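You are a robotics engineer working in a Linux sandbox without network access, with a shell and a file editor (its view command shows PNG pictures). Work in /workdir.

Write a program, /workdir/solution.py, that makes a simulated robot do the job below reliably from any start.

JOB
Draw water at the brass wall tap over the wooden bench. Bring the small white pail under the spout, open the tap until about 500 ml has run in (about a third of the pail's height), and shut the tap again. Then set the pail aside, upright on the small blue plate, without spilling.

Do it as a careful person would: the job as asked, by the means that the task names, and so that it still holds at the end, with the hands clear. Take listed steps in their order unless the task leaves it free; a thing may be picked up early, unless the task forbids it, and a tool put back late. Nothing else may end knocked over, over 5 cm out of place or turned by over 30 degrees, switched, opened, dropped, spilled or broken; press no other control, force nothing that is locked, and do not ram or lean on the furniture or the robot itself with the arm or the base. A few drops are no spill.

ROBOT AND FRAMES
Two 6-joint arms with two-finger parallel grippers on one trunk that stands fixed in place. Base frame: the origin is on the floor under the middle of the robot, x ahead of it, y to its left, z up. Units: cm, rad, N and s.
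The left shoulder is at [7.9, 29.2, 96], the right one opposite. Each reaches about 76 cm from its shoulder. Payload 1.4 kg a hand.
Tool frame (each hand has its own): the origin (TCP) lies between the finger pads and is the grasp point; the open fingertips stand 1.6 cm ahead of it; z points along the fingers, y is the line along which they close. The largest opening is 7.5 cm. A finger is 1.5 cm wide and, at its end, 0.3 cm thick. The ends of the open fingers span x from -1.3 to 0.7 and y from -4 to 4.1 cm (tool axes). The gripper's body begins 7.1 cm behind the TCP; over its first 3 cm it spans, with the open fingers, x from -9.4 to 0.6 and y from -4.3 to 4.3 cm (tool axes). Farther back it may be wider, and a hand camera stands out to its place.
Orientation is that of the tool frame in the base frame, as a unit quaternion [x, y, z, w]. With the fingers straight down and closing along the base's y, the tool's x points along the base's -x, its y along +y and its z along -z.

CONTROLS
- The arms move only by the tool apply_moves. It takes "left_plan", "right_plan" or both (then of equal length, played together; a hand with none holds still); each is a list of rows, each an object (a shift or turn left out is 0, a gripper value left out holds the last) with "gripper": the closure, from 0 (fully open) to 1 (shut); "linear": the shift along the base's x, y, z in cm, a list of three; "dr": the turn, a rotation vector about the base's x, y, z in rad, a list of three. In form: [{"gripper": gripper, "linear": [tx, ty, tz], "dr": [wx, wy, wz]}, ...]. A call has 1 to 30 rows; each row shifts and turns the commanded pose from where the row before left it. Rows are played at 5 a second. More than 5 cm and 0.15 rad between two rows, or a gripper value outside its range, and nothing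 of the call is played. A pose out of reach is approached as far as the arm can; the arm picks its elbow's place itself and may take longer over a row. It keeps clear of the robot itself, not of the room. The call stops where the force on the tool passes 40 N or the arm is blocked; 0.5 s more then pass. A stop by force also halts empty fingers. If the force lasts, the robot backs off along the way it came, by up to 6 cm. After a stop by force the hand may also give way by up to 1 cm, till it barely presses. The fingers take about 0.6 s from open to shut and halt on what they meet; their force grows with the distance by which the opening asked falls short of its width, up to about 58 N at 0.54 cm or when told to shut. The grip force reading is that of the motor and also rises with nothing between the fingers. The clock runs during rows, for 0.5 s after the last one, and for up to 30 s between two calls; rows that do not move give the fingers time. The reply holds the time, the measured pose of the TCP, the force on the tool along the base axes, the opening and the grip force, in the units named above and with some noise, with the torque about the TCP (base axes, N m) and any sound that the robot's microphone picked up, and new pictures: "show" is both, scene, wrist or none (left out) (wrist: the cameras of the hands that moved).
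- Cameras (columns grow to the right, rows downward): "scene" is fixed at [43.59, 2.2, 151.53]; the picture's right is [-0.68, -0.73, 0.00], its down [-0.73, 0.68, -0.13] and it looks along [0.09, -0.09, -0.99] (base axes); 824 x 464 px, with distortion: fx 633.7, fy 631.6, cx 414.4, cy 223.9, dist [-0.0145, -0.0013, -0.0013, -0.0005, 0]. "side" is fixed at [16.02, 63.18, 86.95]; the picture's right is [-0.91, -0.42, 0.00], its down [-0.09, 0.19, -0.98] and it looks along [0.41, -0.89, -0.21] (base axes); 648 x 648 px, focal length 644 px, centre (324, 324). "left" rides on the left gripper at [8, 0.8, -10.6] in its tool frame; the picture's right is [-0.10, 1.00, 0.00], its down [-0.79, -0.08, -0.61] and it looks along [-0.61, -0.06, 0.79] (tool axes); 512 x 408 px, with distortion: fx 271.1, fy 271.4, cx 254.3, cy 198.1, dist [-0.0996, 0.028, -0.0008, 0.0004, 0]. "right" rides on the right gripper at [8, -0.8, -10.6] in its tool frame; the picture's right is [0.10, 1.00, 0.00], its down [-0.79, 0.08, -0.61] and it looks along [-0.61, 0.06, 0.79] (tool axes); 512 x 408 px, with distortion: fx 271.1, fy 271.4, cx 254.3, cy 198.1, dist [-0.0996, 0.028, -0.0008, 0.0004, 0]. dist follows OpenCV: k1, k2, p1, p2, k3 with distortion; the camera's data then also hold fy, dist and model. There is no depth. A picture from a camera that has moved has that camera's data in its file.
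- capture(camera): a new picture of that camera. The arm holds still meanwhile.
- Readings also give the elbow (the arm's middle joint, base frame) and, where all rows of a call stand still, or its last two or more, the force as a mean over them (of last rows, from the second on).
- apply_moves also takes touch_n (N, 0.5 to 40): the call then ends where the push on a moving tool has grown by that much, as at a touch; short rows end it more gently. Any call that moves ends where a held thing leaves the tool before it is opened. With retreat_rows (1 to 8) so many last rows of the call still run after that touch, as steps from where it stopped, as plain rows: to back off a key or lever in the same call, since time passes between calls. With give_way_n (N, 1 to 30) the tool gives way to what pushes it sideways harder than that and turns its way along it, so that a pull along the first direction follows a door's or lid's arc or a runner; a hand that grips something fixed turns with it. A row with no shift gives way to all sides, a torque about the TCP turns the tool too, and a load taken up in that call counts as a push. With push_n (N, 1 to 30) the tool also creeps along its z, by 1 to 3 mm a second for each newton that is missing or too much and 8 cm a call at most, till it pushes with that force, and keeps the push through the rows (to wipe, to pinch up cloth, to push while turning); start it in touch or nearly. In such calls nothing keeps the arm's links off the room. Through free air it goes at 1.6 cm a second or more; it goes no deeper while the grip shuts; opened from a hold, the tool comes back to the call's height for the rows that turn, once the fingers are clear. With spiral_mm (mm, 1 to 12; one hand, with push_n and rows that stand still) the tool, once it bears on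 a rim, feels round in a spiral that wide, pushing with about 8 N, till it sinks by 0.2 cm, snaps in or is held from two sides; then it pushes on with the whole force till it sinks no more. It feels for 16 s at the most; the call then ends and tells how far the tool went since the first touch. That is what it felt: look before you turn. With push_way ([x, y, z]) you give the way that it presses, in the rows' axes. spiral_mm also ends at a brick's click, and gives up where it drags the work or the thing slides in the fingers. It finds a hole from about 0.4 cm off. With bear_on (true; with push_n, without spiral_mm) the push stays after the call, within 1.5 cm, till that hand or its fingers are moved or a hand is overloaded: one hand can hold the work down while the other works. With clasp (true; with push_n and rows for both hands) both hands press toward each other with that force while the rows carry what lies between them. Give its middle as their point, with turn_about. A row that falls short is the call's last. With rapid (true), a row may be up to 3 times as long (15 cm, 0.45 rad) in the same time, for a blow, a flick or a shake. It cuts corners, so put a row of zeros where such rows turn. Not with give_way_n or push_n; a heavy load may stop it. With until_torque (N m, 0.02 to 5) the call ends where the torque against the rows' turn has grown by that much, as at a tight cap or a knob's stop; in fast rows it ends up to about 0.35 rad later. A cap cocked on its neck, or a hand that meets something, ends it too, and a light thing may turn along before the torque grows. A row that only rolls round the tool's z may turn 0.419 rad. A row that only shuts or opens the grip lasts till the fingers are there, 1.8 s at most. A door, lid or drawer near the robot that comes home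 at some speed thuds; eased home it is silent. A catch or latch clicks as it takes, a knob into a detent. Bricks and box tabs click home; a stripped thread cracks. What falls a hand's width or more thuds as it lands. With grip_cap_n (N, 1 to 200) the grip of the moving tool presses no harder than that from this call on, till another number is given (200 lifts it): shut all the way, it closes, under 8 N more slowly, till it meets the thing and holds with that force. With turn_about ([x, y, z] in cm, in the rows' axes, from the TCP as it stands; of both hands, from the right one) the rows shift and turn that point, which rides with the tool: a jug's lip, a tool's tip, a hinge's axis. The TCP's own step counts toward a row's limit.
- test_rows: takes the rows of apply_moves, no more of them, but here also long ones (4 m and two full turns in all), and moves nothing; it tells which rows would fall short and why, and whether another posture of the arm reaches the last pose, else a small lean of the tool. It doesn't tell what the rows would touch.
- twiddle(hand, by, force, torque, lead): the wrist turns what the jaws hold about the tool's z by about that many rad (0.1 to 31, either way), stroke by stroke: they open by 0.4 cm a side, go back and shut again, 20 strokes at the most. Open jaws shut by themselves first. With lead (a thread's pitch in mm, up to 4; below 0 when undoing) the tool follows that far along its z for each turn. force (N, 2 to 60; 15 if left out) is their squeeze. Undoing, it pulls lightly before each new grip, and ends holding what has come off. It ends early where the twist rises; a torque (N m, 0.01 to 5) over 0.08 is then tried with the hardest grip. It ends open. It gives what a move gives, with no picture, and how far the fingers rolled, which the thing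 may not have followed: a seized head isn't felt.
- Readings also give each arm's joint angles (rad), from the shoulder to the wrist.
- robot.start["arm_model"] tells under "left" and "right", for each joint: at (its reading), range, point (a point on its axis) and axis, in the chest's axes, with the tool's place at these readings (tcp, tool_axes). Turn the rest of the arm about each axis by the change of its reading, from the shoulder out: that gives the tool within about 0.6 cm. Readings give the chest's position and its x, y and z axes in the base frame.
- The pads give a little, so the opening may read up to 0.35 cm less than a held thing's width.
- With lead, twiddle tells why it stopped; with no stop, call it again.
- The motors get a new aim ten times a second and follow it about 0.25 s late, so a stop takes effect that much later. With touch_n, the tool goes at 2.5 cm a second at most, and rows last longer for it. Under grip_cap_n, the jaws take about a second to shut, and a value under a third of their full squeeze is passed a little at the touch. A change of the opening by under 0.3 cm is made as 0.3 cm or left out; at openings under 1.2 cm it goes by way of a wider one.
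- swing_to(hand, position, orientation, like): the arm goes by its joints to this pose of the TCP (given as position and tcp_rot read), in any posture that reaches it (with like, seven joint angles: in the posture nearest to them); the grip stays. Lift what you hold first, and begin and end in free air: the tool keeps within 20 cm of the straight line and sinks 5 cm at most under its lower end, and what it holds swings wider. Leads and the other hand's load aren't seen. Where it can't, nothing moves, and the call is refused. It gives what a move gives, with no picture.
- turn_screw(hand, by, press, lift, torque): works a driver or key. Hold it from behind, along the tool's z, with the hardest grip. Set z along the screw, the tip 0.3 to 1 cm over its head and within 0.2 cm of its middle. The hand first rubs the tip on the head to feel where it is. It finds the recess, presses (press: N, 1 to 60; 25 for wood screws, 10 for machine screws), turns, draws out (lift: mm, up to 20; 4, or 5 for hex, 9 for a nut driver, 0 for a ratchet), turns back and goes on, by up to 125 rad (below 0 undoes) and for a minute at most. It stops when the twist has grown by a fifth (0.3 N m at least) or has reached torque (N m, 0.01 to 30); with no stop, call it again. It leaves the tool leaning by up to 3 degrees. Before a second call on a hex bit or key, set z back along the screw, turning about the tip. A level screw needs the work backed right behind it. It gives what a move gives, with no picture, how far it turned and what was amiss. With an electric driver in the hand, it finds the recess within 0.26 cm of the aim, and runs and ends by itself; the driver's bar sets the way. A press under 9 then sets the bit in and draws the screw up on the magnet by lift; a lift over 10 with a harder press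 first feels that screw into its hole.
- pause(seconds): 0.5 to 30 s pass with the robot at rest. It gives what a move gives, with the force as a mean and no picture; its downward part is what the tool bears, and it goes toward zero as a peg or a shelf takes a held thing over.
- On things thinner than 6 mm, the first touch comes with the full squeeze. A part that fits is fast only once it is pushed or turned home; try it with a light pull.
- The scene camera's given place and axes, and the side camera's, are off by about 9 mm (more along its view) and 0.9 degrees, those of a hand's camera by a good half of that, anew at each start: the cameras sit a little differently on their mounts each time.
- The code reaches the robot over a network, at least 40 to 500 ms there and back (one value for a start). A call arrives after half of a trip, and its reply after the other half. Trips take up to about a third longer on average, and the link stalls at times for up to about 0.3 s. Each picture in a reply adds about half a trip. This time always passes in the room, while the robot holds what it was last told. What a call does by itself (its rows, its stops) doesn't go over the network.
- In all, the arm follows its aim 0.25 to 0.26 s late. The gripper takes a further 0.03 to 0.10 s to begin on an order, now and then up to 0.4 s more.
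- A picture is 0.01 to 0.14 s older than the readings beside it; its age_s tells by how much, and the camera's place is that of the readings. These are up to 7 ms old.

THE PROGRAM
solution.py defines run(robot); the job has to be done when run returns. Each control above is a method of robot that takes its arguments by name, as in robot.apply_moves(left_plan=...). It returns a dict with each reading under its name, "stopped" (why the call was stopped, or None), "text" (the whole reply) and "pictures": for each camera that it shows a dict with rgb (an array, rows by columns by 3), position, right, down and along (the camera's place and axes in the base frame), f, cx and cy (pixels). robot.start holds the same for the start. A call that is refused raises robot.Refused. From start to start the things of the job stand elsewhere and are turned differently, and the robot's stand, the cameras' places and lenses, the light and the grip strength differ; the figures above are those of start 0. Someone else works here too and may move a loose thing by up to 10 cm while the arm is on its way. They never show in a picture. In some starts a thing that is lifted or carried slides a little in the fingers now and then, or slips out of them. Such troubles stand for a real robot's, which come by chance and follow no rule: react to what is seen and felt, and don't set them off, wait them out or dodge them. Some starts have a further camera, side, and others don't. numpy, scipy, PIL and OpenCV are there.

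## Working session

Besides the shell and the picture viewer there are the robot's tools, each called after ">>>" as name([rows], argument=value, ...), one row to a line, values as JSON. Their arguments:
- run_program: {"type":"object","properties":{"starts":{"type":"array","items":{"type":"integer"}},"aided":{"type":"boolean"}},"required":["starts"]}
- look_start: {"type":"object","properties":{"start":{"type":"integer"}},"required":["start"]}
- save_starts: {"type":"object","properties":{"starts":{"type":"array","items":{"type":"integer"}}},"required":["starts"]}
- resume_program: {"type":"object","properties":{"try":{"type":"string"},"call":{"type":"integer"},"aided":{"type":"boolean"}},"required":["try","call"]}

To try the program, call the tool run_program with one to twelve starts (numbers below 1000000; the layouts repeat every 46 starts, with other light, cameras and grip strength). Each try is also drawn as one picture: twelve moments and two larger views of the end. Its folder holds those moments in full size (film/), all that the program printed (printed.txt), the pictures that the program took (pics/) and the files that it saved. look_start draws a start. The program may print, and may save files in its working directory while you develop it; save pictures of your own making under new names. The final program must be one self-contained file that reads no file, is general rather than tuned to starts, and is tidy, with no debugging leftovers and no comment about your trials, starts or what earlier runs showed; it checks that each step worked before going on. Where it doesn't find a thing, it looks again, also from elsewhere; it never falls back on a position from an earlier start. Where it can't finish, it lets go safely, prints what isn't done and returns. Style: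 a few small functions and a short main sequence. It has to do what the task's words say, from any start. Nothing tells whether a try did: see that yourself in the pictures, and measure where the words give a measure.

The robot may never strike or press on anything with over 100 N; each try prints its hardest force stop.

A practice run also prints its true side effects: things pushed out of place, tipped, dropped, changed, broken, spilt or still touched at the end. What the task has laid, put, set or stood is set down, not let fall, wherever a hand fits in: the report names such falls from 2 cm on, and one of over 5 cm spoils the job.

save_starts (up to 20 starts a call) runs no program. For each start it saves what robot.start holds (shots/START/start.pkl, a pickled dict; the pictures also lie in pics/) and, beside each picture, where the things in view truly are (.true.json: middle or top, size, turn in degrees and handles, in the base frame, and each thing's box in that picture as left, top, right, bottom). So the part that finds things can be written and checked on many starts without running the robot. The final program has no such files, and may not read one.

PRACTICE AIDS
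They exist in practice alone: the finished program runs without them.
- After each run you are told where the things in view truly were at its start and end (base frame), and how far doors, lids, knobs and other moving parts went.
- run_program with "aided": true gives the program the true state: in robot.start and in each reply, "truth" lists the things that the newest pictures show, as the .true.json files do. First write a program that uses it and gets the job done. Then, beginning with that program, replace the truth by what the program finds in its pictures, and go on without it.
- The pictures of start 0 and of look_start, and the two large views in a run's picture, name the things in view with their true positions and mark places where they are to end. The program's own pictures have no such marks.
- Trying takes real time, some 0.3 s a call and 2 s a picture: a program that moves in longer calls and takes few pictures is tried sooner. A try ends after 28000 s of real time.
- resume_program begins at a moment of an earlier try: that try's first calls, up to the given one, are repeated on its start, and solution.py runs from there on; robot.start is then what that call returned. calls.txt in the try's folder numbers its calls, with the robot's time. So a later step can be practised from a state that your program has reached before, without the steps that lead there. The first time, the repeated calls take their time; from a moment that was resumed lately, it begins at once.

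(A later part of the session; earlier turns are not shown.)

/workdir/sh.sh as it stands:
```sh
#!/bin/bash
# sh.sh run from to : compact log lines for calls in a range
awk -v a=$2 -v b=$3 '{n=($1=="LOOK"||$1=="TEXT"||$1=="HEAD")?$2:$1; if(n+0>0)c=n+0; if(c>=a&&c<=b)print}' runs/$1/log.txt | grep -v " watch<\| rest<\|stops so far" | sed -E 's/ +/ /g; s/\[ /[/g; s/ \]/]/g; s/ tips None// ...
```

```bash
cd /workdir && cp solution.py sol_037.py && ./sh.sh 037_start5 60 135 120 | grep -v "^LOOK\|head\|work_tap\|face_tap" | awk 'NR<8 || /LEVEL/ || /serve/ || /hold<fill/' | cut -c1-100
```

```text
 60 l t114.3 hold<fill to [59.95 6.48 59.52] err [0.26 -0.14 0.26] [-0.4 -0. 0.1] F [-1.1, -1.0, 2.0
 63 r grip 4.5 -> 4.49 0.0
 70 r grip 0 -> 1.04 57.7
 HEAD 72 131.1 28.8
 TEXT 79 None ["right hand out of reach, approached as far as the arm can: row 1 (row 1: the arm can
 79 r grip 4.5 -> 4.55 0.0
 82 r grip 7.5 -> 7.51 0.1
 86 l t154.6 hold<fill to [60.28 6.76 59.44] err [-0.93 0.3 -1.38] [0.9 2.1 -0.6] F [-0.8, 0.0, -3.8
 87 l t156.4 hold<fill to [60.28 6.76 59.44] err [-0.1 0.19 -0.58] [0.8 0.3 0.2] F [-2.8, 0.8, -1.2]
 88 l t158.0 hold<fill to [60.28 6.76 59.44] err [-0.07 0.14 -0.43] [0.3 0.1 0.5] F [1.9, -0.8, -6.8
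LEVEL 12.0 s, timed 288, gauge 302 (0.083)
 111 l t195.8 hold<fill to [60.35 6.97 59.57] err [-0.64 0.03 -1.16] [0.1 0.9 -0.6] F [-1.2, 1.7, -4
 112 l t197.4 hold<fill to [60.35 6.97 59.57] err [0. 0.31 -0.33] [0.7 0.6 -0.1] F [1.0, -0.2, -8.9]
LEVEL 20.1 s, timed 506, gauge 473 (0.084)
 116 l t205.3 hold<fill to [59.95 7.5 59.28] err [0.01 0.14 0.27] [0.2 -0.6 0.1] F [-0.6, 0.8, -4.8]
 117 l t207.1 hold<fill to [59.55 7.68 59.32] err [0. -0.05 0.49] [0.4 -1. -0.5] F [1.7, -0.2, -7.3]
 118 l t209.1 hold<fill to [59.14 7.85 59.39] err [-0.27 0.23 0.05] [0.2 -0. 0.4] F [3.3, -0.4, -10.
 119 l t210.9 hold<fill to [58.73 8. 59.49] err [-0.12 0.03 0.12] [0.3 -0. -0.] F [-1.3, 0.9, -6.8] 
 128 l t224.8 hold<serve to [56.8 8.14 58.56] err [0.46 -0.49 0.96] [-0.7 -0.3 -0.2] F [0.8, -0.6, -
 129 l t226.4 hold<serve to [56.8 8.14 58.56] err [0.12 0. 0.37] [0. -0.7 -0.] F [0.9, 0.3, -4.1] w 
 131 l t230.5 set_down<serve to [57.06 8.78 55.71] err [0.52 -0.94 1.6] [-2.1 -0.5 -1.2] F [-7.5, 4.
 132 l t232.9 relax<set_down<serve to [57.58 7.84 57.31] err [-0.03 -0.06 -0.13] [0.2 0.7 -0.1] F [-
 134 l t236.9 let_go<set_down<serve to [52.81 8.75 64.74] err [-0.3 0.55 -1.28] [0.6 0.9 0.8] F [3.1
```

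```bash
cd /workdir && for x in "4 160 169" "3 128 137" "16 168 174"; do set -- $x; n=$(grep "TEXT" runs/037_start$1/log.txt | head -1 | awk '{print $2}'); echo start $1 $n; ./sh.sh 037_start$1 $((n-5)) $n 200 | grep -v "^LOOK\|TEXT\|TROUBLE"; done; n=$(grep "TEXT" runs/037_start3/log.txt | sed -n 2p | awk '{print $2}');  ./sh.sh 037_start3 $((n-6)) $n 200 | grep -v "^LOOK\|TEXT\|TROUBLE"
```

```text
start 4 161
 156 l t289.0 hold<fill to [65.99 7.37 58.13] err [0.05 -0.01 -0.26] [0.1 0.1 0.1] F [9.6, -2.2, -14.5] w 0.8 el 0.869 ht -21/59 lag [4.7 -2.6 8.2 -6.9 -11.4 -0.5]
 head -0.0 (true -0.0) plate [57.81 7.4] true [58.5, 7.9, 46.2] pail [62.88 0.48 56.78] lean 15.3 true [63.3, 1.0, 55.8] 13
 head -0.0 (true -0.0) plate [57.75 7.41] true [58.5, 7.9, 46.2] pail [62.79 0.46 56.84] lean 15.2 true [63.3, 1.0, 55.8] 13
LEVEL 25.7 s, timed 537, gauge 585 (0.064)
 160 l t297.4 hold<fill to [65.5 7.87 57.62] err [-0.27 0.02 -0.03] [-0.1 -0.1 -0.7] F [6.3, -2.2, -11.4] w 0.8 el 0.904 ht -18/55 lag [5. -2.6 8.2 -6.6 -11.6 -0.]
 161 l t300.0 hold<fill to [64.99 8.34 57.45] err [-1.09 0.85 -0.67] [2.4 1.9 -0.2] F [-5.2, 2.5, 4.9] w 0.8 el 0.918 ht -13/49 lag [0. 0. 0. -0. -0. -0.]
start 3 129
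 124 r grip 7.5 -> 7.5 0.0
 125 r t265.6 face_tap<check_shut<fi to [58.61 -0.46 74.38] err [0.32 0.19 1.65] [1.1 -1.2 0.2] F [1.3, -0.1, 1.4] w 7.5 el 1.606 ht 3/71 lag [-0.2 -0.2 -0.4 -1. 0.5 -0.7]
 126 r t267.1 face_tap<check_shut<fi to [58.61 -0.46 74.38] err [-0.17 -0.13 -0.29] [-0.3 0.1 -0.2] F [-3.6, -3.3, 2.2] w 7.5 el 1.595 ht 2/70 lag [-0.1 -0.1 -0.1 -0.6 0.4 -0.5]
 head -1.4 (true -0.0) 
LEVEL head -1.4
 128 l t270.4 hold<fill to [65.1 6.98 57.72] err [-0.63 0.34 -1.03] [0.4 0.9 -0.3] F [10.1, -4.2, -16.4] w 0.78 el 0.981 ht -17/61 lag [3.9 -2.2 7. -5.1 -9.6 -0.5]
 129 l t272.9 hold<fill to [65.1 6.98 57.72] err [-0.92 0.61 -1.42] [2.1 2.5 0.1] F [-1.6, 1.7, 0.0] w 0.78 el 0.974 ht -16/59 lag [0. 0. 0. 0. 0. -0.]
start 16 157
 152 r grip 7.5 -> 7.51 0.0
 153 r t278.6 face_tap<check_shut<fi to [57.78 5.16 75.37] err [0.52 0.52 2.13] [2. -1.5 -0.2] F [2.9, 2.4, -0.4] w 7.51 el 1.403 ht 1/72 lag [-0.4 -0.4 -0.6 -1.5 0.3 0.1]
 154 r t279.9 face_tap<check_shut<fi to [57.78 5.16 75.37] err [-0.16 -0.08 -0.43] [-0.5 0.1 -0.1] F [-4.1, -4.1, 4.0] w 7.51 el 1.407 ht 1/71 lag [-0.3 -0.4 -0.2 -1. 0.1 0.2]
 head -0.0 (true -0.0) 
LEVEL head -0.0
 156 l t282.8 hold<fill to [64.61 11.59 59.77] err [-0.72 0.39 -1.47] [1.2 1.5 0.6] F [0.0, -0.4, -7.3] w 1.12 el 1.243 ht -18/69 lag [3.6 -1.5 6.9 -5.2 -9.5 -1.]
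 157 l t285.2 hold<fill to [64.61 11.59 59.77] err [-0.89 0.44 -1.93] [1.6 2.6 0.2] F [1.1, -1.4, -2.0] w 1.12 el 1.232 ht -18/68 lag [0. 0. 0. 0. -0. 0.]
 148 l grip 0 -> 1.09 55.6
 149 l t324.2 take<fetch to [68.37 6.05 61.18] err [-2.84 1.51 -4.82] [3.6 6. 0.1] F [10.2, -3.3, -12.3] w 1.08 el 0.829 ht -7/60 lag [2.5 -1.4 4.7 -4. -5.2 0.1]
 150 l t326.1 take<fetch to [65.47 7.57 57.06] err [-0.55 0.23 -0.72] [0.8 1. 0.1] F [6.9, -3.5, -12.3] w 1.08 el 0.869 ht -7/57 lag [3.1 -1.6 5.4 -4.7 -6.2 0.1]
 151 l t328.1 take<fetch to [65.47 7.57 57.06] err [-0.52 0.26 -0.72] [0.6 1.4 0.1] F [-3.2, 1.9, -5.8] w 1.08 el 0.86 ht -7/57 lag [3.6 -1.9 6.2 -5.3 -7.6 -0.]
 152 l t330.1 take<fetch to [65.47 7.57 57.06] err [-0.27 0.16 -0.46] [0.5 1.1 0.2] F [-8.7, 3.4, 1.3] w 1.08 el 0.85 ht -7/57 lag [3.9 -2. 6.6 -5.9 -8.6 -0.3]
 153 l t332.0 hold<carry to [64.64 8.26 57.11] err [-0.29 -0.17 -0.53] [0.2 0.5 -0.1] F [2.4, -1.7, -8.3] w 1.08 el 0.956 ht -7/58 lag [4.1 -1.9 7.1 -6.1 -9.1 -0.2]
 154 l t334.4 hold<carry to [64.64 8.26 57.11] err [-0.71 0.41 -0.91] [1.6 2. -0.7] F [0.8, -0.3, -1.9] w 1.06 el 0.972 ht -7/56 lag [0. 0. 0. -0. 0. -0.]
```

```bash
cd /workdir && wc -l p1.py p2.py dbg.py && cat p2.py
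```

```text
  203 p1.py
  471 p2.py
   63 dbg.py
  737 total


def find_fingertips(view, width):
    """How far the fingertips appear from where they belong, for a view placed in the tool frame; None if unclear."""
    expected = np.array([[0.7, side * (width / 2 + 0.15), 1.6] for side in (-1, 1)])
    rays = []
    for u, v in view.pixels(expected).round().astype(int) - 28:
        dark = view.light[v:v + 60, u:u + 56] < -0.6
        labels = cv2.connectedComponents(dark.astype(np.uint8))[1]
        rows, columns = np.nonzero(dark & np.isin(labels, labels[-1]))
        if len(rows) < 30 or rows.min() == 0 or np.sum(rows < rows.min() + 10) > 110:
            return None
        tip = np.array([u + columns[rows <= rows.min() + 1].mean(), v + rows.min()])
        rays.append(view.camera[:3, :3] @ np.r_[(tip - view.centre) / view.focal, 1])
    depths, miss = np.linalg.lstsq(np.c_[-rays[0], rays[1]], expected[1] - expected[0], rcond=None)[:2]
    shift = view.camera[:3, 3] + depths @ rays / 2 - expected.mean(0)
    return shift if norm(shift) < 2 and miss < 0.3 ** 2 else None


# ---------------------------------------------------------------- moving

def aim(position, heading, tilt):
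    """A tool pose with the fingers swung up from straight down by tilt, toward heading."""
    return frame(position, (0, 0, heading)) @ frame(turn=(0, 180 - tilt, 0))


def change(start, end):
    """The shift and turn, about the base's axes, from one pose to another."""
    return np.r_[end[:3, 3] - start[:3, 3], turn_of(end @ inv(start))]


def changed(pose, by):
    return frame(pose[:3, 3] + by[:3], by[3:]) @ frame(turn=turn_of(pose))


def size(by):
    """The size of a change in cm, with three degrees counted as one."""
    return max(norm(by[:3]), norm(by[3:]) / 3)


class Hand:
    """One arm. fix is the true tool pose, and load the held pail's pose, each within the tool pose as read."""

    def __init__(self, job, side):
        self.job, self.side, self.sign = job, side, 1 if side == "left" else -1
        self.shoulder = np.array([7.9, 29.2 * self.sign])
        self.fix, self.load, self.tips, self.command = np.eye(4), None, [], self.read()

    @property
    def width(self):
        return self.job.readings[self.side + "_grip_width"]

    def read(self):
        turn = Rotation.from_quat(self.job.readings[self.side + "_tcp_rot"]).as_rotvec()
        return frame(self.job.readings[self.side + "_position"], np.degrees(turn))

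    def play(self, rows, **options):
        return self.job.note(self.job.robot.apply_moves(**{self.side + "_plan": rows}, **options))

    def grip(self, width):
        self.play([{"gripper": 1 - width / 7.5}])

    def follow(self, poses, pace=1.0, start=None, spare=0.0):
        """Move the command as from start (else the pose as read) through these poses, easing in and out.

        The command overshoots by the share spare of its lead and comes back, within the joints' friction:
        a laden arm that comes to rest too far behind its command counts as blocked.
        """
        start = self.read() if start is None else start
        way = np.array([change(start, pose) for pose in [start, *poses]])
        legs = np.diff(way, axis=0)
        effort = np.r_[0, np.cumsum(np.maximum(norm(legs[:, :3], axis=1) / 2.8, norm(legs[:, 3:], axis=1) / 5))]
        share = (1 - np.cos(np.linspace(0, np.pi, int(min(effort[-1] / pace + 3.5, 29))))) / 2
        way = np.transpose([np.interp(min(effort[-1], 28) * share, effort, column) for column in way.T])
        if spare:
            way = np.r_[way, way[-1:], way[-1:]] + np.outer(np.r_[share, 0.5, 0], spare * change(self.read(), self.command))
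        turns = Rotation.from_rotvec(np.radians(way[:, 3:]))
        rows = zip(np.diff(way[:, :3], axis=0).tolist(), (turns[1:] * turns[:-1].inv()).as_rotvec().tolist())
        stopped = self.play([{"linear": shift, "dr": turn} for shift, turn in rows])["stopped"]
        self.command = self.read() if stopped else changed(self.command, way[-1])
        return stopped

    def go(self, *poses, point=None, pace=1.0, within=1.5):
        """Take a point of the hand through these true poses, make up for the arm's lag, and tell what is left."""
        poses = [pose @ inv(self.fix if point is None else point) for pose in poses]
        for _ in range(3):
            stopped = self.follow(poses, pace, spare=0 if point is None else 0.18)
            if stopped:
                raise Trouble(f"the {self.side} arm stopped: {stopped}")
            poses, miss = poses[-1:], size(change(self.read(), poses[-1]))
            if miss < within:
                break
        return miss

    def bring(self, pose, stride):
        """Take the held pail to a pose in strides short enough for the soft arm; back off if it is held up."""
        start = self.read() @ self.load
        way = change(start, pose)
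        for share in np.linspace(0, 1, 2 + int(size(way) / stride))[1:]:
            if self.width < 0.1:
                raise Trouble("the pail slipped out of the fingers")
            command = self.command
            if self.go(changed(start, share * way), point=self.load, pace=0.35, within=0.6) > 1.2:
                self.follow([command], 0.35, self.command)
                return False
        return True

    def heading(self, place):
        """The way to face a place so that the arm is neither stretched nor cramped, and the hand misses the spout."""
        way = place[:2] - self.shoulder
        easy = bearing(way) + self.sign * np.clip(1.5 * (norm(way) - 46), -30, 22)
        return np.interp(norm(place[:2] - self.job.spout()), (10, 20), (max(easy, -8), easy))

    def watch(self, place, distance, aside=0):
        """Put the camera so far back from and above a place that it shows clear of the fingers."""
        way = place[:2] - self.shoulder
        back = norm(way) - np.clip(norm(way) - distance, 16, 42)
        above = max(distance, back)
        pose = frame(place, (0, 0, bearing(way) + aside)) @ aim((-back, 0, above), 0, 66 - bearing((back, above)))
        pose = pose @ frame((-8, 0, 10.6))
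        if size(change(self.read() @ self.fix, pose)) > 3:
            self.go(pose, within=2.5)

    def rest(self):
        self.go(aim((30, 30 * self.sign, 88), 0, 10), within=3)

    def relax(self):
        self.follow([self.read()], 0.2, self.command)

    def let_go(self):
        """Open the fingers and draw them back and up."""
        self.load = None
        self.grip(4.5)
        self.go(frame((0, 0, 4)) @ self.read() @ self.fix @ frame((0, 0, -6)), pace=0.5)
        self.grip(7.5)


# ---------------------------------------------------------------- the job

STANDING, CARRIED = (9, 9, 1, 5, 5, 0.01), (2, 2, 1.5, 6, 6, 0.01)     # doubts about the pail's state
ANYWHERE = (22, 42)
WANTED, OPENING = 500, 32                                              # water in ml; turn of the tap


class Job:
    def __init__(self, robot):
        self.robot, self.readings = robot, robot.start
        self.left, self.right = Hand(self, "left"), Hand(self, "right")
        ring = lambda radius: [cylinder((0, 0, 0), (0, 0, 0), radius, True)]
        self.tap = Thing("tap", tap_parts(), EDGE, (64, 0, TAP_Z, 0, 0, 0), (15, 20, 0.01, 0.01, 0.01, 0.01))
        self.plate = Thing("plate", ring(PLATE_RADIUS), EDGE, (48, 0, PLATE_Z, 0, 0, 0), (22, 42, 0.01, 0.01, 0.01, 0.01))
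        self.pail = Thing("pail", ring(RIM_RADIUS), RIDGE, (48, -5, BENCH_Z + PAIL_HEIGHT, 0, 0, 0), (22, 42, 0.4, 1, 1, 0.01))
        self.things, self.surveyed = [self.tap, self.plate, self.pail], np.eye(4)
        self.seconds, self.flow, self.running, self.stoop, self.regrips = 0.0, 24.0, False, 0.0, 2

    @property
    def volume(self):
        return self.seconds * self.flow

    def note(self, reply):
        """Keep a reply's readings, and follow the held pail: as its curved wall slides out, the fingers close up."""
        widths = self.left.width, self.right.width
        self.readings = reply
        for hand, width in zip((self.left, self.right), widths):
            if hand.load is not None:
                hand.load = hand.load @ frame((0, 0, 4 * (hand.width - width)))
                pose = hand.read() @ hand.load
                self.pail.state, self.pail.doubt = np.r_[pose[:3, 3], turn_of(pose)], np.array(CARRIED)
        return reply

    def other(self, hand):
        return self.left if hand is self.right else self.right

    def look(self, hand, things, sway=2.5):
        """Take a picture with this hand's camera and learn from it where these things and the hand are."""
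        picture = hand.play([{"linear": [0, 0, 0]}], show="wrist")["pictures"][hand.side]
        axes = Rotation.from_matrix(np.transpose([picture["right"], picture["down"], picture["along"]]))
        mount = inv(hand.read()) @ frame(picture["position"], np.degrees(axes.as_rotvec()))
        view = View(picture, mount)
        shift = find_fingertips(view, hand.width) if 3 < hand.width < 7 else None
        view.shift = shift
        hand.tips += [] if shift is None else [shift]
        mount = frame(-np.median(hand.tips or [np.zeros(3)], axis=0)) @ mount
        view.camera = hand.read() @ hand.fix @ mount
        view.seen = recognise(view, things, [1.0] * 3 + [sway] * 3)
        hand.fix = inv(hand.read()) @ view.camera @ inv(mount)
        for thing in view.seen:
            thing.doubt[:2] = np.minimum(thing.doubt[:2], 0.01 if thing is self.tap else 9)
        return view

    def survey(self):
        """Find the three things; seen together they also tell how the right hand's camera is truly turned."""
        self.left.rest()
        self.pail.doubt[:2] = self.plate.doubt[:2] = ANYWHERE
        seen, most = set(), 0
        for place in ((50, -10, 55), (55, 5, 60), (42, -25, 52), (42, 10, 50)):
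            self.right.watch(np.array(place), 38)
            view = self.look(self.right, self.things)
            seen.update(view.seen)
            if len(view.seen) > most:
                most, self.surveyed = len(view.seen), self.right.fix
            if len(seen) == 3:
                return
        raise Trouble("tap, plate and pail were not all found")

    def see(self, landmark, skip=0):
        """Get the pail and a landmark into one picture of the right hand's, from other places too if need be."""
        for distance, aside in ((27, 0), (30, 20), (30, -20), (40, 0))[skip:]:
            self.right.fix = self.surveyed
            self.right.watch(0.6 * self.pail.at + 0.4 * landmark.at, distance, aside)
            view = self.look(self.right, self.things, 0.2)
            if self.pail in view.seen and landmark in view.seen:
                if self.left.load is not None:
                    self.left.load = inv(self.left.read()) @ frame(self.pail.at, self.pail.state[3:])
                return view
        raise Trouble(f"the pail was not seen with the {landmark.name}")

    def spout(self):
        return (self.tap.at + SPOUT)[:2]

    def on_bench(self):
        """Whether the pail, if it stands, stands clear of the plate."""
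        return norm(self.pail.at[:2] - self.plate.at[:2]) > PLATE_RADIUS + BASE_RADIUS + 1

    def before_spout(self, distance):
        return self.spout() + distance * np.array([-0.76, 0.65])

    def standing(self, hand, place, lean=0, margin=0):
        """The pail's pose with its mouth over a place, leant toward the spout, and its base just touching."""
        way = self.spout() - place
        pose = (frame((*place, 0), lean * np.cross((0, 0, 1), (*way, 0)) / norm(way))
                @ frame(turn=(0, 0, hand.heading(place) + 0.6 * min(lean, 0))))
        base = cylinder((0, 0, -PAIL_HEIGHT), (0, 0, -PAIL_HEIGHT), BASE_RADIUS, True) @ pose.T
        floor = np.interp(norm(base[:, :2] - self.plate.at[:2], axis=1),
                          np.array([6.1, 8.6, PLATE_RADIUS, 9]) + margin * np.array([-1, -1, 1, 3]),
                          (WELL_Z, PLATE_Z, PLATE_Z, BENCH_Z))
        pose[2, 3] = np.max(floor - base[:, 2])
        return pose

    def carried(self, hand, place):
        """The pail's pose when carried at a place: low, and where room is short ducking under the spout."""
        gap = norm(place - self.spout())
        for lean in np.linspace(0, np.interp(norm(self.spout() - hand.shoulder), (59, 63), (20, 10)), 11):
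            pose = self.standing(hand, place, lean, np.clip(gap / 7, 0.7, 2))
            room = TAP_Z + SPOUT[2] + RIM_RADIUS * np.sin(np.radians(lean)) - pose[2, 3]
            if room > np.interp(gap, (3.5, 5, 8.2, 13), (1, 2.5, 2.5, 1)):
                break
        tight = min(room - 1.6, 1.3) - self.stoop
        return frame((0, 0, np.interp(gap, (3.5, 4.8, 8.4, 12), (1, tight, tight, 2.5)))) @ pose

    def hold(self, goal, landmark):
        """Bring the pail to a pose, and correct it till the right hand's camera shows it there."""
        for _ in range(4):
            if not self.left.bring(goal(), 1.5 if self.volume else 3):
                self.stoop = min(self.stoop + 0.5, 1.5)
            self.see(landmark)
            if size(change(self.left.read() @ self.left.load, goal())) < 1:
                return
        raise Trouble("the pail did not get to its place")

    def carry(self, hand, place):
        """Carry the pail to a place on a spiral round the spout, in legs that shorten toward it."""
        start, end = (complex(*(point - self.spout())) for point in (self.pail.at[:2], place))
        spiral = np.log(end / start)
        for share in np.linspace(0, 1, 2 + int(abs(spiral) / 0.27))[1:]:
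            step = start * np.exp(share * spiral)
            goal = lambda: self.carried(hand, self.spout() + (step.real, step.imag))
            if hand is self.left and abs(step) < 11:
                self.hold(goal, self.tap)
            elif hand.width < 0.45 and self.regrips and self.on_bench():
                self.regrips -= 1
                raise Trouble("the pail has slid too far in the fingers")
            elif not hand.bring(goal(), 3):
                raise Trouble("the pail was held up on its way")

    def pinch(self, hand, shift, tilt):
        """A tool pose near the place where this hand pinches the pail's wall."""
        pail = frame(self.pail.at, self.pail.state[3:]) @ frame(turn=(0, 0, hand.heading(self.pail.at)))
        return pail @ frame((1.7, 6.3 * hand.sign, -2.4), (-5.7 * hand.sign, 0, 0)) @ aim(shift, 0, tilt)

    def approach(self, hand):
        """Come down over the pail, following it with the hand's camera till it keeps its place."""
        self.other(hand).rest()
        hand.grip(6)
        for height in (13, 7, 7, 7):
            if self.on_bench():
                self.pail.state[2:], self.pail.doubt[2:5] = (BENCH_Z + PAIL_HEIGHT, 0, 0, 0), (0.3, 1, 1)
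            before = self.pail.at.copy()
            shy = np.interp(norm(before[:2] - self.spout()), (0, 12), (3, 0))
            hand.go(self.pinch(hand, (-4 - shy, (shy - 2) * hand.sign, height), 28), within=1)
            if self.pail not in self.look(hand, self.things).seen:
                break
            if height < 10 and norm(self.pail.at - before) < 1.5:
                return
        raise Trouble("the pail is not where it was")

    def take(self, hand):
        """Pinch the pail's wall and lift it; the fingers' gap tells if the rim lies too deep or too shallow in them."""
        self.approach(hand)
        hand.command = hand.read()
        if hand.go(self.pinch(hand, (-2, 0, 4.1), 52), self.pinch(hand, (0, 0, 0), 58), pace=0.6, within=0.7) > 0.7:
            hand.relax()
        for tries_left in (2, 1, 0):
            hand.grip(0)
            if 0.72 < hand.width < 1.6 or hand.width < 0.1 or not tries_left:
                break
            rise = frame((0, 0, 0.8 * np.sign(hand.width - 1)))
            hand.grip(5)
            hand.go(rise @ hand.read() @ hand.fix, pace=0.4, within=0.35)
        if not 0.4 < hand.width < 1.6:
            raise Trouble("the fingers missed the pail's rim")
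        hand.load = inv(hand.read()) @ frame(self.pail.at, self.pail.state[3:]) @ frame(turn=(0, 0, hand.heading(self.pail.at)))
        if self.volume:
            outward = frame(turn=(0, 0, bearing(self.pail.at[:2] - hand.shoulder)))[:3, :3]
            sag = np.r_[outward @ (3, 0, 5), outward @ (0, -8, 0)] * self.volume / WANTED
            hand.follow([changed(hand.read(), sag)], 0.35)
        hand.bring(self.carried(hand, self.pail.at[:2]), 3)

    def set_down(self, hand, place):
        """Lower the pail till it stands at a place close below it, and take the hand away."""
        hand.follow([frame((0, 0, -1.5)) @ self.standing(hand, place) @ inv(hand.load)], pace=0.15)
        hand.relax()
        self.pail.state, self.pail.doubt = np.r_[self.standing(hand, place)[:3, 3], 0, 0, 0], np.array(STANDING)
        hand.let_go()
        hand.rest()

    def free_spot(self):
        """The place on the bench nearest to the pail where either hand can pinch it."""
        x, y = np.meshgrid(self.tap.at[0] + np.arange(-25, -5), np.arange(-35, 25))
        spots = np.c_[x.ravel(), y.ravel()]
        away = lambda place: norm(spots - place[:2], axis=1)
        lack = np.max([away(self.left.shoulder) - 52, away(self.right.shoulder) - 56,
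                       18.5 - away(self.plate.at), 16 - away(self.spout()), 0 * x.ravel()], axis=0)
        return spots[np.argmin(30 * lack + away(self.pail.at))]

    def fetch(self):
        """Get the pail into the left hand; the right hand first passes it over if it stands too far off."""
        if norm(self.pail.at[:2] - self.left.shoulder) > 57 and norm(self.pail.at[:2] - self.spout()) > 8:
            self.take(self.right)
            self.carry(self.right, self.free_spot())
            self.set_down(self.right, self.pail.at[:2].copy())
        self.take(self.left)

    def face_tap(self, back, above):
        """Look at the tap from before its front rod."""
        self.right.go(frame(self.tap.at, self.tap.state[3:]) @ aim((-back, 0, above), 0, 72), within=0.8)
        if not self.look(self.right, [self.tap]).seen:
            raise Trouble("the tap was not seen between the fingers")

    def work_tap(self, seconds):
        """Take the tap's front rod, let the water run for so long, press the tap shut and let go."""
        hand, angle = self.right, self.tap.state[5]
        hand.grip(4.5)
        self.face_tap(11, 1)
        self.face_tap(7, 0.5)
        hand.go(frame(self.tap.at, (0, 0, angle)) @ aim((-3.4, 0, 0.2), 0, 72), pace=0.4, within=0.3)
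        hand.grip(0)
        if not 0.6 < hand.width < 1.4:
            raise Trouble("the fingers missed the tap")
        axis, held = (hand.read() @ inv(hand.read() @ hand.fix) @ frame(self.tap.at))[:3, 3], hand.read()
        swing = lambda to: frame(axis, (0, 0, to - angle)) @ frame(-axis) @ held
        self.running, opening, began = True, OPENING if seconds else angle, self.readings["clock"]
        left_over = lambda: began + seconds - self.readings["clock"]
        hand.follow([swing(to) for to in np.linspace(angle, opening, 5)[1:]])
        hand.play([{"linear": [0, 0, 0]}], show="wrist")  # DEBUG
        while left_over() > 0.5 and self.left.width > 0.1:
            self.note(self.robot.pause(seconds=float(np.clip(left_over() - 0.3, 0.5, 2))))
        self.seconds += seconds - left_over() if seconds else 0
        hand.follow([swing(to) for to in np.linspace(opening, 0, 5)[1:]] + [frame((0, 1.2, 0)) @ swing(-6)])
        hand.follow([swing(0)])
        self.tap.state[5] = 0
        hand.let_go()

    def check_shut(self):
        """See how the tap's cross stands, and shut the tap again till it is back in its place."""
        for _ in range(3):
            self.tap.doubt[5] = 20
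            self.face_tap(11, 1)
            self.tap.doubt[5] = 0.01
            print("LEVEL head %.1f" % self.tap.state[5])  # DEBUG
            if self.tap.state[5] < 5:
                self.tap.state[5], self.running = 0, False
                return
            self.work_tap(0)
        raise Trouble("the tap did not shut")

    def measure(self, landmark):
        """Learn the tap's flow from the water line, by a reading that the time or another reading bears out."""
        amounts = [self.volume]
        for skip in range(3):
            view = self.see(landmark, skip)
            amount = gauge(view, self.pail)
            print("LEVEL %.1f s, timed %.0f, gauge %.0f (%.3f)" % (self.seconds, self.volume, amount, view.water[0]))  # DEBUG
            if any(abs(amount - other) < 0.15 * other for other in amounts):
                self.flow = amount / self.seconds
                return
            amounts.append(amount)
        print("The water line is unclear; going by the time that the tap ran.")

    def fill(self):
        """Hold the pail under the spout, leant clear of the right hand, and draw in goes, measuring after each."""
        hand = self.left
        under = lambda: frame((0, 0, 1.6)) @ self.standing(hand, self.before_spout(3.2), -14, 1)
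        if norm(self.pail.at[:2] - self.spout()) > 10:
            self.carry(hand, self.before_spout(10))
        self.carry(hand, self.before_spout(3.5))
        self.hold(under, self.tap)
        for _ in range(4):
            if self.volume < 0.94 * WANTED:
                self.work_tap(min(WANTED - self.volume, 280) / self.flow)
                self.check_shut()
                self.hold(under, self.tap)
                self.measure(self.tap)
        self.hold(lambda: self.carried(hand, self.before_spout(3.5)), self.tap)

    def serve(self):
        """Carry the pail to the plate, after it if it has been moved, and stand it in its middle."""
        hand = self.left
        for _ in range(3):
            place = self.plate.at[:2].copy()
            if norm(place - self.spout()) > 10 > norm(self.pail.at[:2] - self.spout()):
                self.carry(hand, self.before_spout(10))
            self.carry(hand, self.plate.at[:2])
            self.see(self.plate)
            if norm(self.plate.at[:2] - self.pail.at[:2]) < 3:
                break
        self.hold(lambda: frame((0, 0, 1.2)) @ self.standing(hand, self.plate.at[:2]), self.plate)
        self.set_down(hand, self.plate.at[:2])

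    def inspect(self):
        """Make sure that the pail stands upright in the middle of the plate, with its water."""
        self.measure(self.plate)
        off, lean = norm(self.pail.at[:2] - self.plate.at[:2]), norm(self.pail.state[3:5])
        print("LEVEL off %.1f lean %.1f" % (off, lean))  # DEBUG
        if off > 2 or lean > 7:
            raise Trouble("the pail does not stand upright on the plate")
        if self.volume < 0.85 * WANTED:
            raise Trouble("the pail holds too little water")

    def clear(self):
        """See that the tap is shut, stand the pail where it is, and take both hands away."""
        if self.right.load is None and self.right.width < 7:
            self.right.let_go()
        if self.running:
            self.check_shut()
        for hand in (self.right, self.left):
            if hand.load is not None:
                self.set_down(hand, self.pail.at[:2].copy())
            elif hand.width < 7:
                hand.let_go()
            hand.rest()


def run(robot):
    job = Job(robot)
    for _ in range(6):
        try:
            job.survey()
            job.fetch()
            if job.volume < 0.9 * WANTED:
                job.fill()
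            job.serve()
            job.inspect()
            print(f"Done: about {job.volume:.0f} ml drawn, the tap shut, the pail on the plate.")
            return
        except (Trouble, robot.Refused) as trouble:
            print("TROUBLE", job.readings["clock"], trouble)
        finally:
            with suppress(Trouble, robot.Refused):
                job.clear()
    print("Not done")
```

```bash
cd /workdir && cat p1.py
```

```text
"""Draw about 500 ml at the wall tap into the pail, and stand the pail on the plate.

The left hand carries the pail by its rim; the right hand works the tap and lends its camera.
Lengths are in cm, angles in degrees, poses are 4x4 matrices in the base frame.
"""
from contextlib import suppress

import cv2
import numpy as np
from numpy.linalg import inv, norm
from scipy.ndimage import map_coordinates
from scipy.optimize import least_squares
from scipy.spatial.transform import Rotation

BENCH_Z, WELL_Z, PLATE_Z, TAP_Z = 45.0, 45.8, 47.3, 74.2    # bench top, plate well and rim, tap cross
PAIL_HEIGHT, RIM_RADIUS, BASE_RADIUS, INNER_RADIUS, PLATE_RADIUS = 14.0, 6.92, 5.6, 5.45, 8.9
SPOUT = np.array([-4.9, 0.0, -11.6])                         # outlet, from the middle of the tap's cross
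EDGE, RIDGE = ((-1, 1.0), (1, -1.0)), ((-2, -0.5), (0, 1.0), (2, -0.5))   # (offset, weight) across a line


class Trouble(Exception):
    """A step did not work."""


def frame(shift=(0, 0, 0), turn=(0, 0, 0)):
    """The pose with this position and rotation vector."""
    pose = np.eye(4)
    pose[:3, :3], pose[:3, 3] = Rotation.from_rotvec(np.radians(turn)).as_matrix(), shift
    return pose


def turn_of(pose):
    return np.degrees(Rotation.from_matrix(pose[:3, :3]).as_rotvec())


def bearing(way):
    return np.degrees(np.arctan2(way[1], way[0]))


def cylinder(a, b, radius, turns=False):
    """Points round both ends of a cylinder; the fourth column marks parts that turn with their thing."""
    axis = np.subtract(b, a) + [0, 0, 1e-9]
    across = np.linalg.svd([axis])[2][1:]
    angles = np.linspace(0, 2 * np.pi, 64, endpoint=False)
    ring = radius * np.c_[np.cos(angles), np.sin(angles)] @ across
    return np.c_[np.r_[ring + a, ring + b], np.full(128, turns)]


def tap_parts():
    bend = [(0, 0, -5.1), (-2.8, 0, -5.1), (-4.2, 0, -5.95), (-4.9, 0, -8.1), SPOUT]
    rods = np.array([(1, 0, 0), (0, 1, 0), (-1, 0, 0), (0, -1, 0)])
    return ([cylinder(a, b, 1.03) for a, b in zip(bend, bend[1:])]
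            + [cylinder((0, 0, -4.9), (5.6, 0, -4.9), 1.2), cylinder((5.6, 0, -4.9), (5.8, 0, -4.9), 2.9)]
            + [cylinder((0, 0, a), (0, 0, b), r) for a, b, r in ((-6.5, -2.85, 1.5), (-3, 0, 0.95), (-0.9, 0.5, 1.2))]
            + [cylinder(a * rod, b * rod, r, True) for rod in rods for a, b, r in ((0, 3.45, 0.4), (3, 3.25, 0.58))])


# ---------------------------------------------------------------- seeing

class Thing:
    """A shape to look for: its state (position, rotation vector) and how far each of these six may be off."""

    def __init__(self, name, parts, profile, state, doubt):
        self.name, self.parts, self.profile = name, parts, profile
        self.state, self.doubt = np.array(state, float), np.array(doubt, float)

    @property
    def at(self):
        return self.state[:3]

    def place(self, points, state):
        turned = Rotation.from_rotvec(np.radians(state[3:])).apply(points[:, :3])
        return state[:3] + np.where(points[:, 3:] > 0.5, turned, points[:, :3])


class View:
    """A picture, freed of distortion, with a map for each thing of how much its pixels look like that thing."""

    def __init__(self, picture, camera):
        self.camera = camera
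        self.focal, self.centre = np.array([picture["f"], picture["fy"]]), np.array([picture["cx"], picture["cy"]])
        lens = np.r_[np.c_[np.diag(self.focal), self.centre], [[0, 0, 1]]]
        rgb = cv2.undistort(picture["rgb"].astype(np.float32), lens, np.array(picture["dist"], float))
        rgb = cv2.GaussianBlur(rgb, (0, 0), 0.7) + 20
        rgb /= np.median(rgb[rgb[..., 2] >= np.percentile(rgb[..., 2], 85)], axis=0)
        log = np.log(rgb)
        self.light, warmth = log.mean(2), log[..., :2].mean(2) - log[..., 2]
        ridge = cv2.morphologyEx(rgb[..., 2], cv2.MORPH_TOPHAT, np.ones((9, 9)))
        brass = np.clip((warmth + 0.25 * np.minimum(self.light, 0)) / 0.4, 0, 1)
        self.cues = {"tap": np.where(self.light < -0.6, cv2.morphologyEx(brass, cv2.MORPH_CLOSE, np.ones((15, 15))), brass),
                     "plate": np.clip(0.5 - warmth / 0.6, 0, 1) * (cv2.erode(warmth, np.ones((9, 9))) < -0.15),
                     "pail": np.tanh(ridge / 0.12) * (self.light > -0.6),
                     "water": -self.light - warmth}

    def pixels(self, points, camera=None):
        camera = self.camera if camera is None else camera
        local = (points - camera[:3, 3]) @ camera[:3, :3]
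        return local[..., :2] / np.maximum(local[..., 2:], 1) * self.focal + self.centre

    def response(self, name, profile, pixels, normals, width):
        """How well lines through these pixels, lying across these normals, match a profile."""
        cue = cv2.GaussianBlur(self.cues[name], (0, 0), width / 2)
        return sum(weight * map_coordinates(cue, np.moveaxis(pixels + offset * width * normals, -1, 0)[::-1],
                                            order=1, mode="nearest") for offset, weight in profile)

    def outline(self, thing, state):
        """Points along a thing's silhouette, in its own frame, and their outward normals in the picture."""
        covered, points, normals = np.zeros(self.light.shape, np.float32), [], []
        for part in thing.parts:
            pixels = self.pixels(thing.place(part, state))
            hull = cv2.convexHull(pixels.astype(np.float32), returnPoints=False)[:, 0]
            cv2.fillConvexPoly(covered, pixels[hull].round().astype(np.int32), 1)
            hull = np.r_[hull, hull[0]]
            sides = np.diff(pixels[hull], axis=0)
            length = np.r_[0, np.cumsum(norm(sides, axis=1))]
            along = np.arange(0.1, length[-1], max(2.5, length[-1] / 150))
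            points.append(np.transpose([np.interp(along, length, column) for column in part[hull].T]))
            sides = sides[np.searchsorted(length, along) - 1]
            normals.append(sides[:, ::-1] * [1, -1] / norm(sides, axis=1)[:, None])
        points, normals = np.vstack(points), np.vstack(normals)
        beside = self.pixels(thing.place(points, state)) + 2 * normals
        free = map_coordinates(covered, beside.T[::-1], order=0) == 0
        return points[free], normals[free]

    def search(self, thing):
        """The state, on a grid round the expected one, at which a thing's outline matches best."""
        points, normals = self.outline(thing, thing.state)
        some = slice(None, None, max(1, len(points) // 60))
        distance = norm(thing.at - self.camera[:3, 3])
        step = max(0.5, distance / 70)
        shifts = np.stack(np.meshgrid(*[np.linspace(-reach, reach, int(2 * reach / step) | 1)
                                        for reach in thing.doubt[:3] + 3.5]), -1).reshape(-1, 1, 3)
        placed, width = thing.place(points[some], thing.state), 250 * step / distance
        score = np.concatenate([self.response(thing.name, thing.profile, self.pixels(placed + batch), normals[some], width).sum(1)
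                                for batch in np.array_split(shifts, 1 + len(shifts) // 4000)])
        return thing.state + np.r_[shifts[score.argmax(), 0], 0, 0, 0]

    def trace(self, thing, state, camera, reach):
        """Outline points whose line is found within reach pixels, and their share of the outline in the picture."""
        points, normals = self.outline(thing, state)
        pixels, offsets = self.pixels(thing.place(points, state), camera), np.arange(-reach, reach + 0.1, 0.2)
        tried = pixels[:, None] + offsets[:, None] * normals[:, None]
        response = self.response(thing.name, thing.profile, tried, normals[:, None], 1.4)
        best = response.argmax(1)
        shown = np.all((pixels > 0) & (pixels < self.light.shape[::-1]), axis=1)
        found = shown & (response.max(1) > 0.15) & (best > 0) & (best < len(offsets) - 1)
        return (points[found], normals[found], tried[found, best[found]]), found.mean() / max(shown.mean(), 0.7)


def fit(view, camera, things, states, doubt):
    """Adjust the camera's pose and the things' states till the outlines lie on the picture's lines."""
    expected = np.r_[np.zeros(6), np.ravel([thing.state for thing in things])]
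    doubt = np.r_[doubt, np.ravel([thing.doubt for thing in things])]
    values = np.ravel(states)

    def misfit(values, traces, slack):
        offset, *states = values.reshape(-1, 6)
        moved = camera @ frame(offset[:3], offset[3:])
        gaps = [((view.pixels(thing.place(points, state), moved) - pixels) * normals).sum(1)
                for thing, state, (points, normals, pixels) in zip(things, states, traces)]
        return np.r_[slack * np.arctan(np.concatenate(gaps) / slack) / 1.5, (values - expected) / doubt]

    for reach in (11, 8, 5, 3, 2, 2):
        offset, *states = values.reshape(-1, 6)
        view.camera = camera @ frame(offset[:3], offset[3:])
        traces, shares = zip(*[view.trace(thing, state, view.camera, reach) for thing, state in zip(things, states)])
        values = least_squares(misfit, values, args=(traces, reach / 2), x_scale="jac", max_nfev=8).x
    view.traces = traces
    return values.reshape(-1, 6), shares[-1]


def recognise(view, things, doubt):
    """Find those things that the picture shows, and update their states and the view's camera."""
    camera, seen, states = view.camera, [], np.zeros((1, 6))
    view.shares = {}
    for thing in things:
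        trial, share = fit(view, camera, seen + [thing], np.r_[states, [view.search(thing)]], doubt)
        view.shares[thing.name] = round(share, 2)
        if share > (0.3 if thing.name == "plate" else 0.45):
            seen, states = seen + [thing], trial
        view.camera = camera @ frame(states[0, :3], states[0, 3:])
    for thing, state in zip(seen, states[1:]):
        thing.state = state
    return seen


def gauge(view, pail):
    """The water in the pail in ml, from the line that it draws on the far wall."""
    pose, flare = frame(pail.at, pail.state[3:]), (RIM_RADIUS - BASE_RADIUS) / PAIL_HEIGHT
    eye, levels = (inv(pose) @ view.camera)[:3, 3], np.arange(1, 11, 0.05)[:, None]
    angles = np.radians(bearing(-eye) + np.arange(-75, 76))
    outward = np.array([np.cos(angles), np.sin(angles)])
    slant = pose[2, :2] @ outward / pose[2, 2]
    radius = (INNER_RADIUS + flare * levels) / (1 + flare * slant)
    wall = np.dstack([radius * outward[0], radius * outward[1], levels - PAIL_HEIGHT - radius * slant])
    mouth = wall + (eye - wall) * wall[..., 2:] / (wall[..., 2:] - eye[2])
    pixels = view.pixels(wall @ pose[:3, :3].T + pail.at)
    cue = cv2.blur(map_coordinates(view.cues["water"], pixels.T[::-1], order=1).T, (9, 5))
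    steps = np.where(norm(mouth, axis=2)[:-12] < RIM_RADIUS - 0.6, cue[:-12] - cue[12:], 0)
    score = np.median(steps, axis=1)
    level = levels[score.argmax() + 6, 0]
    view.water = score.max(), level
    return np.pi * (INNER_RADIUS + flare * level / 2) ** 2 * (level - 0.5) if score.max() > 0.04 else 0.0
```

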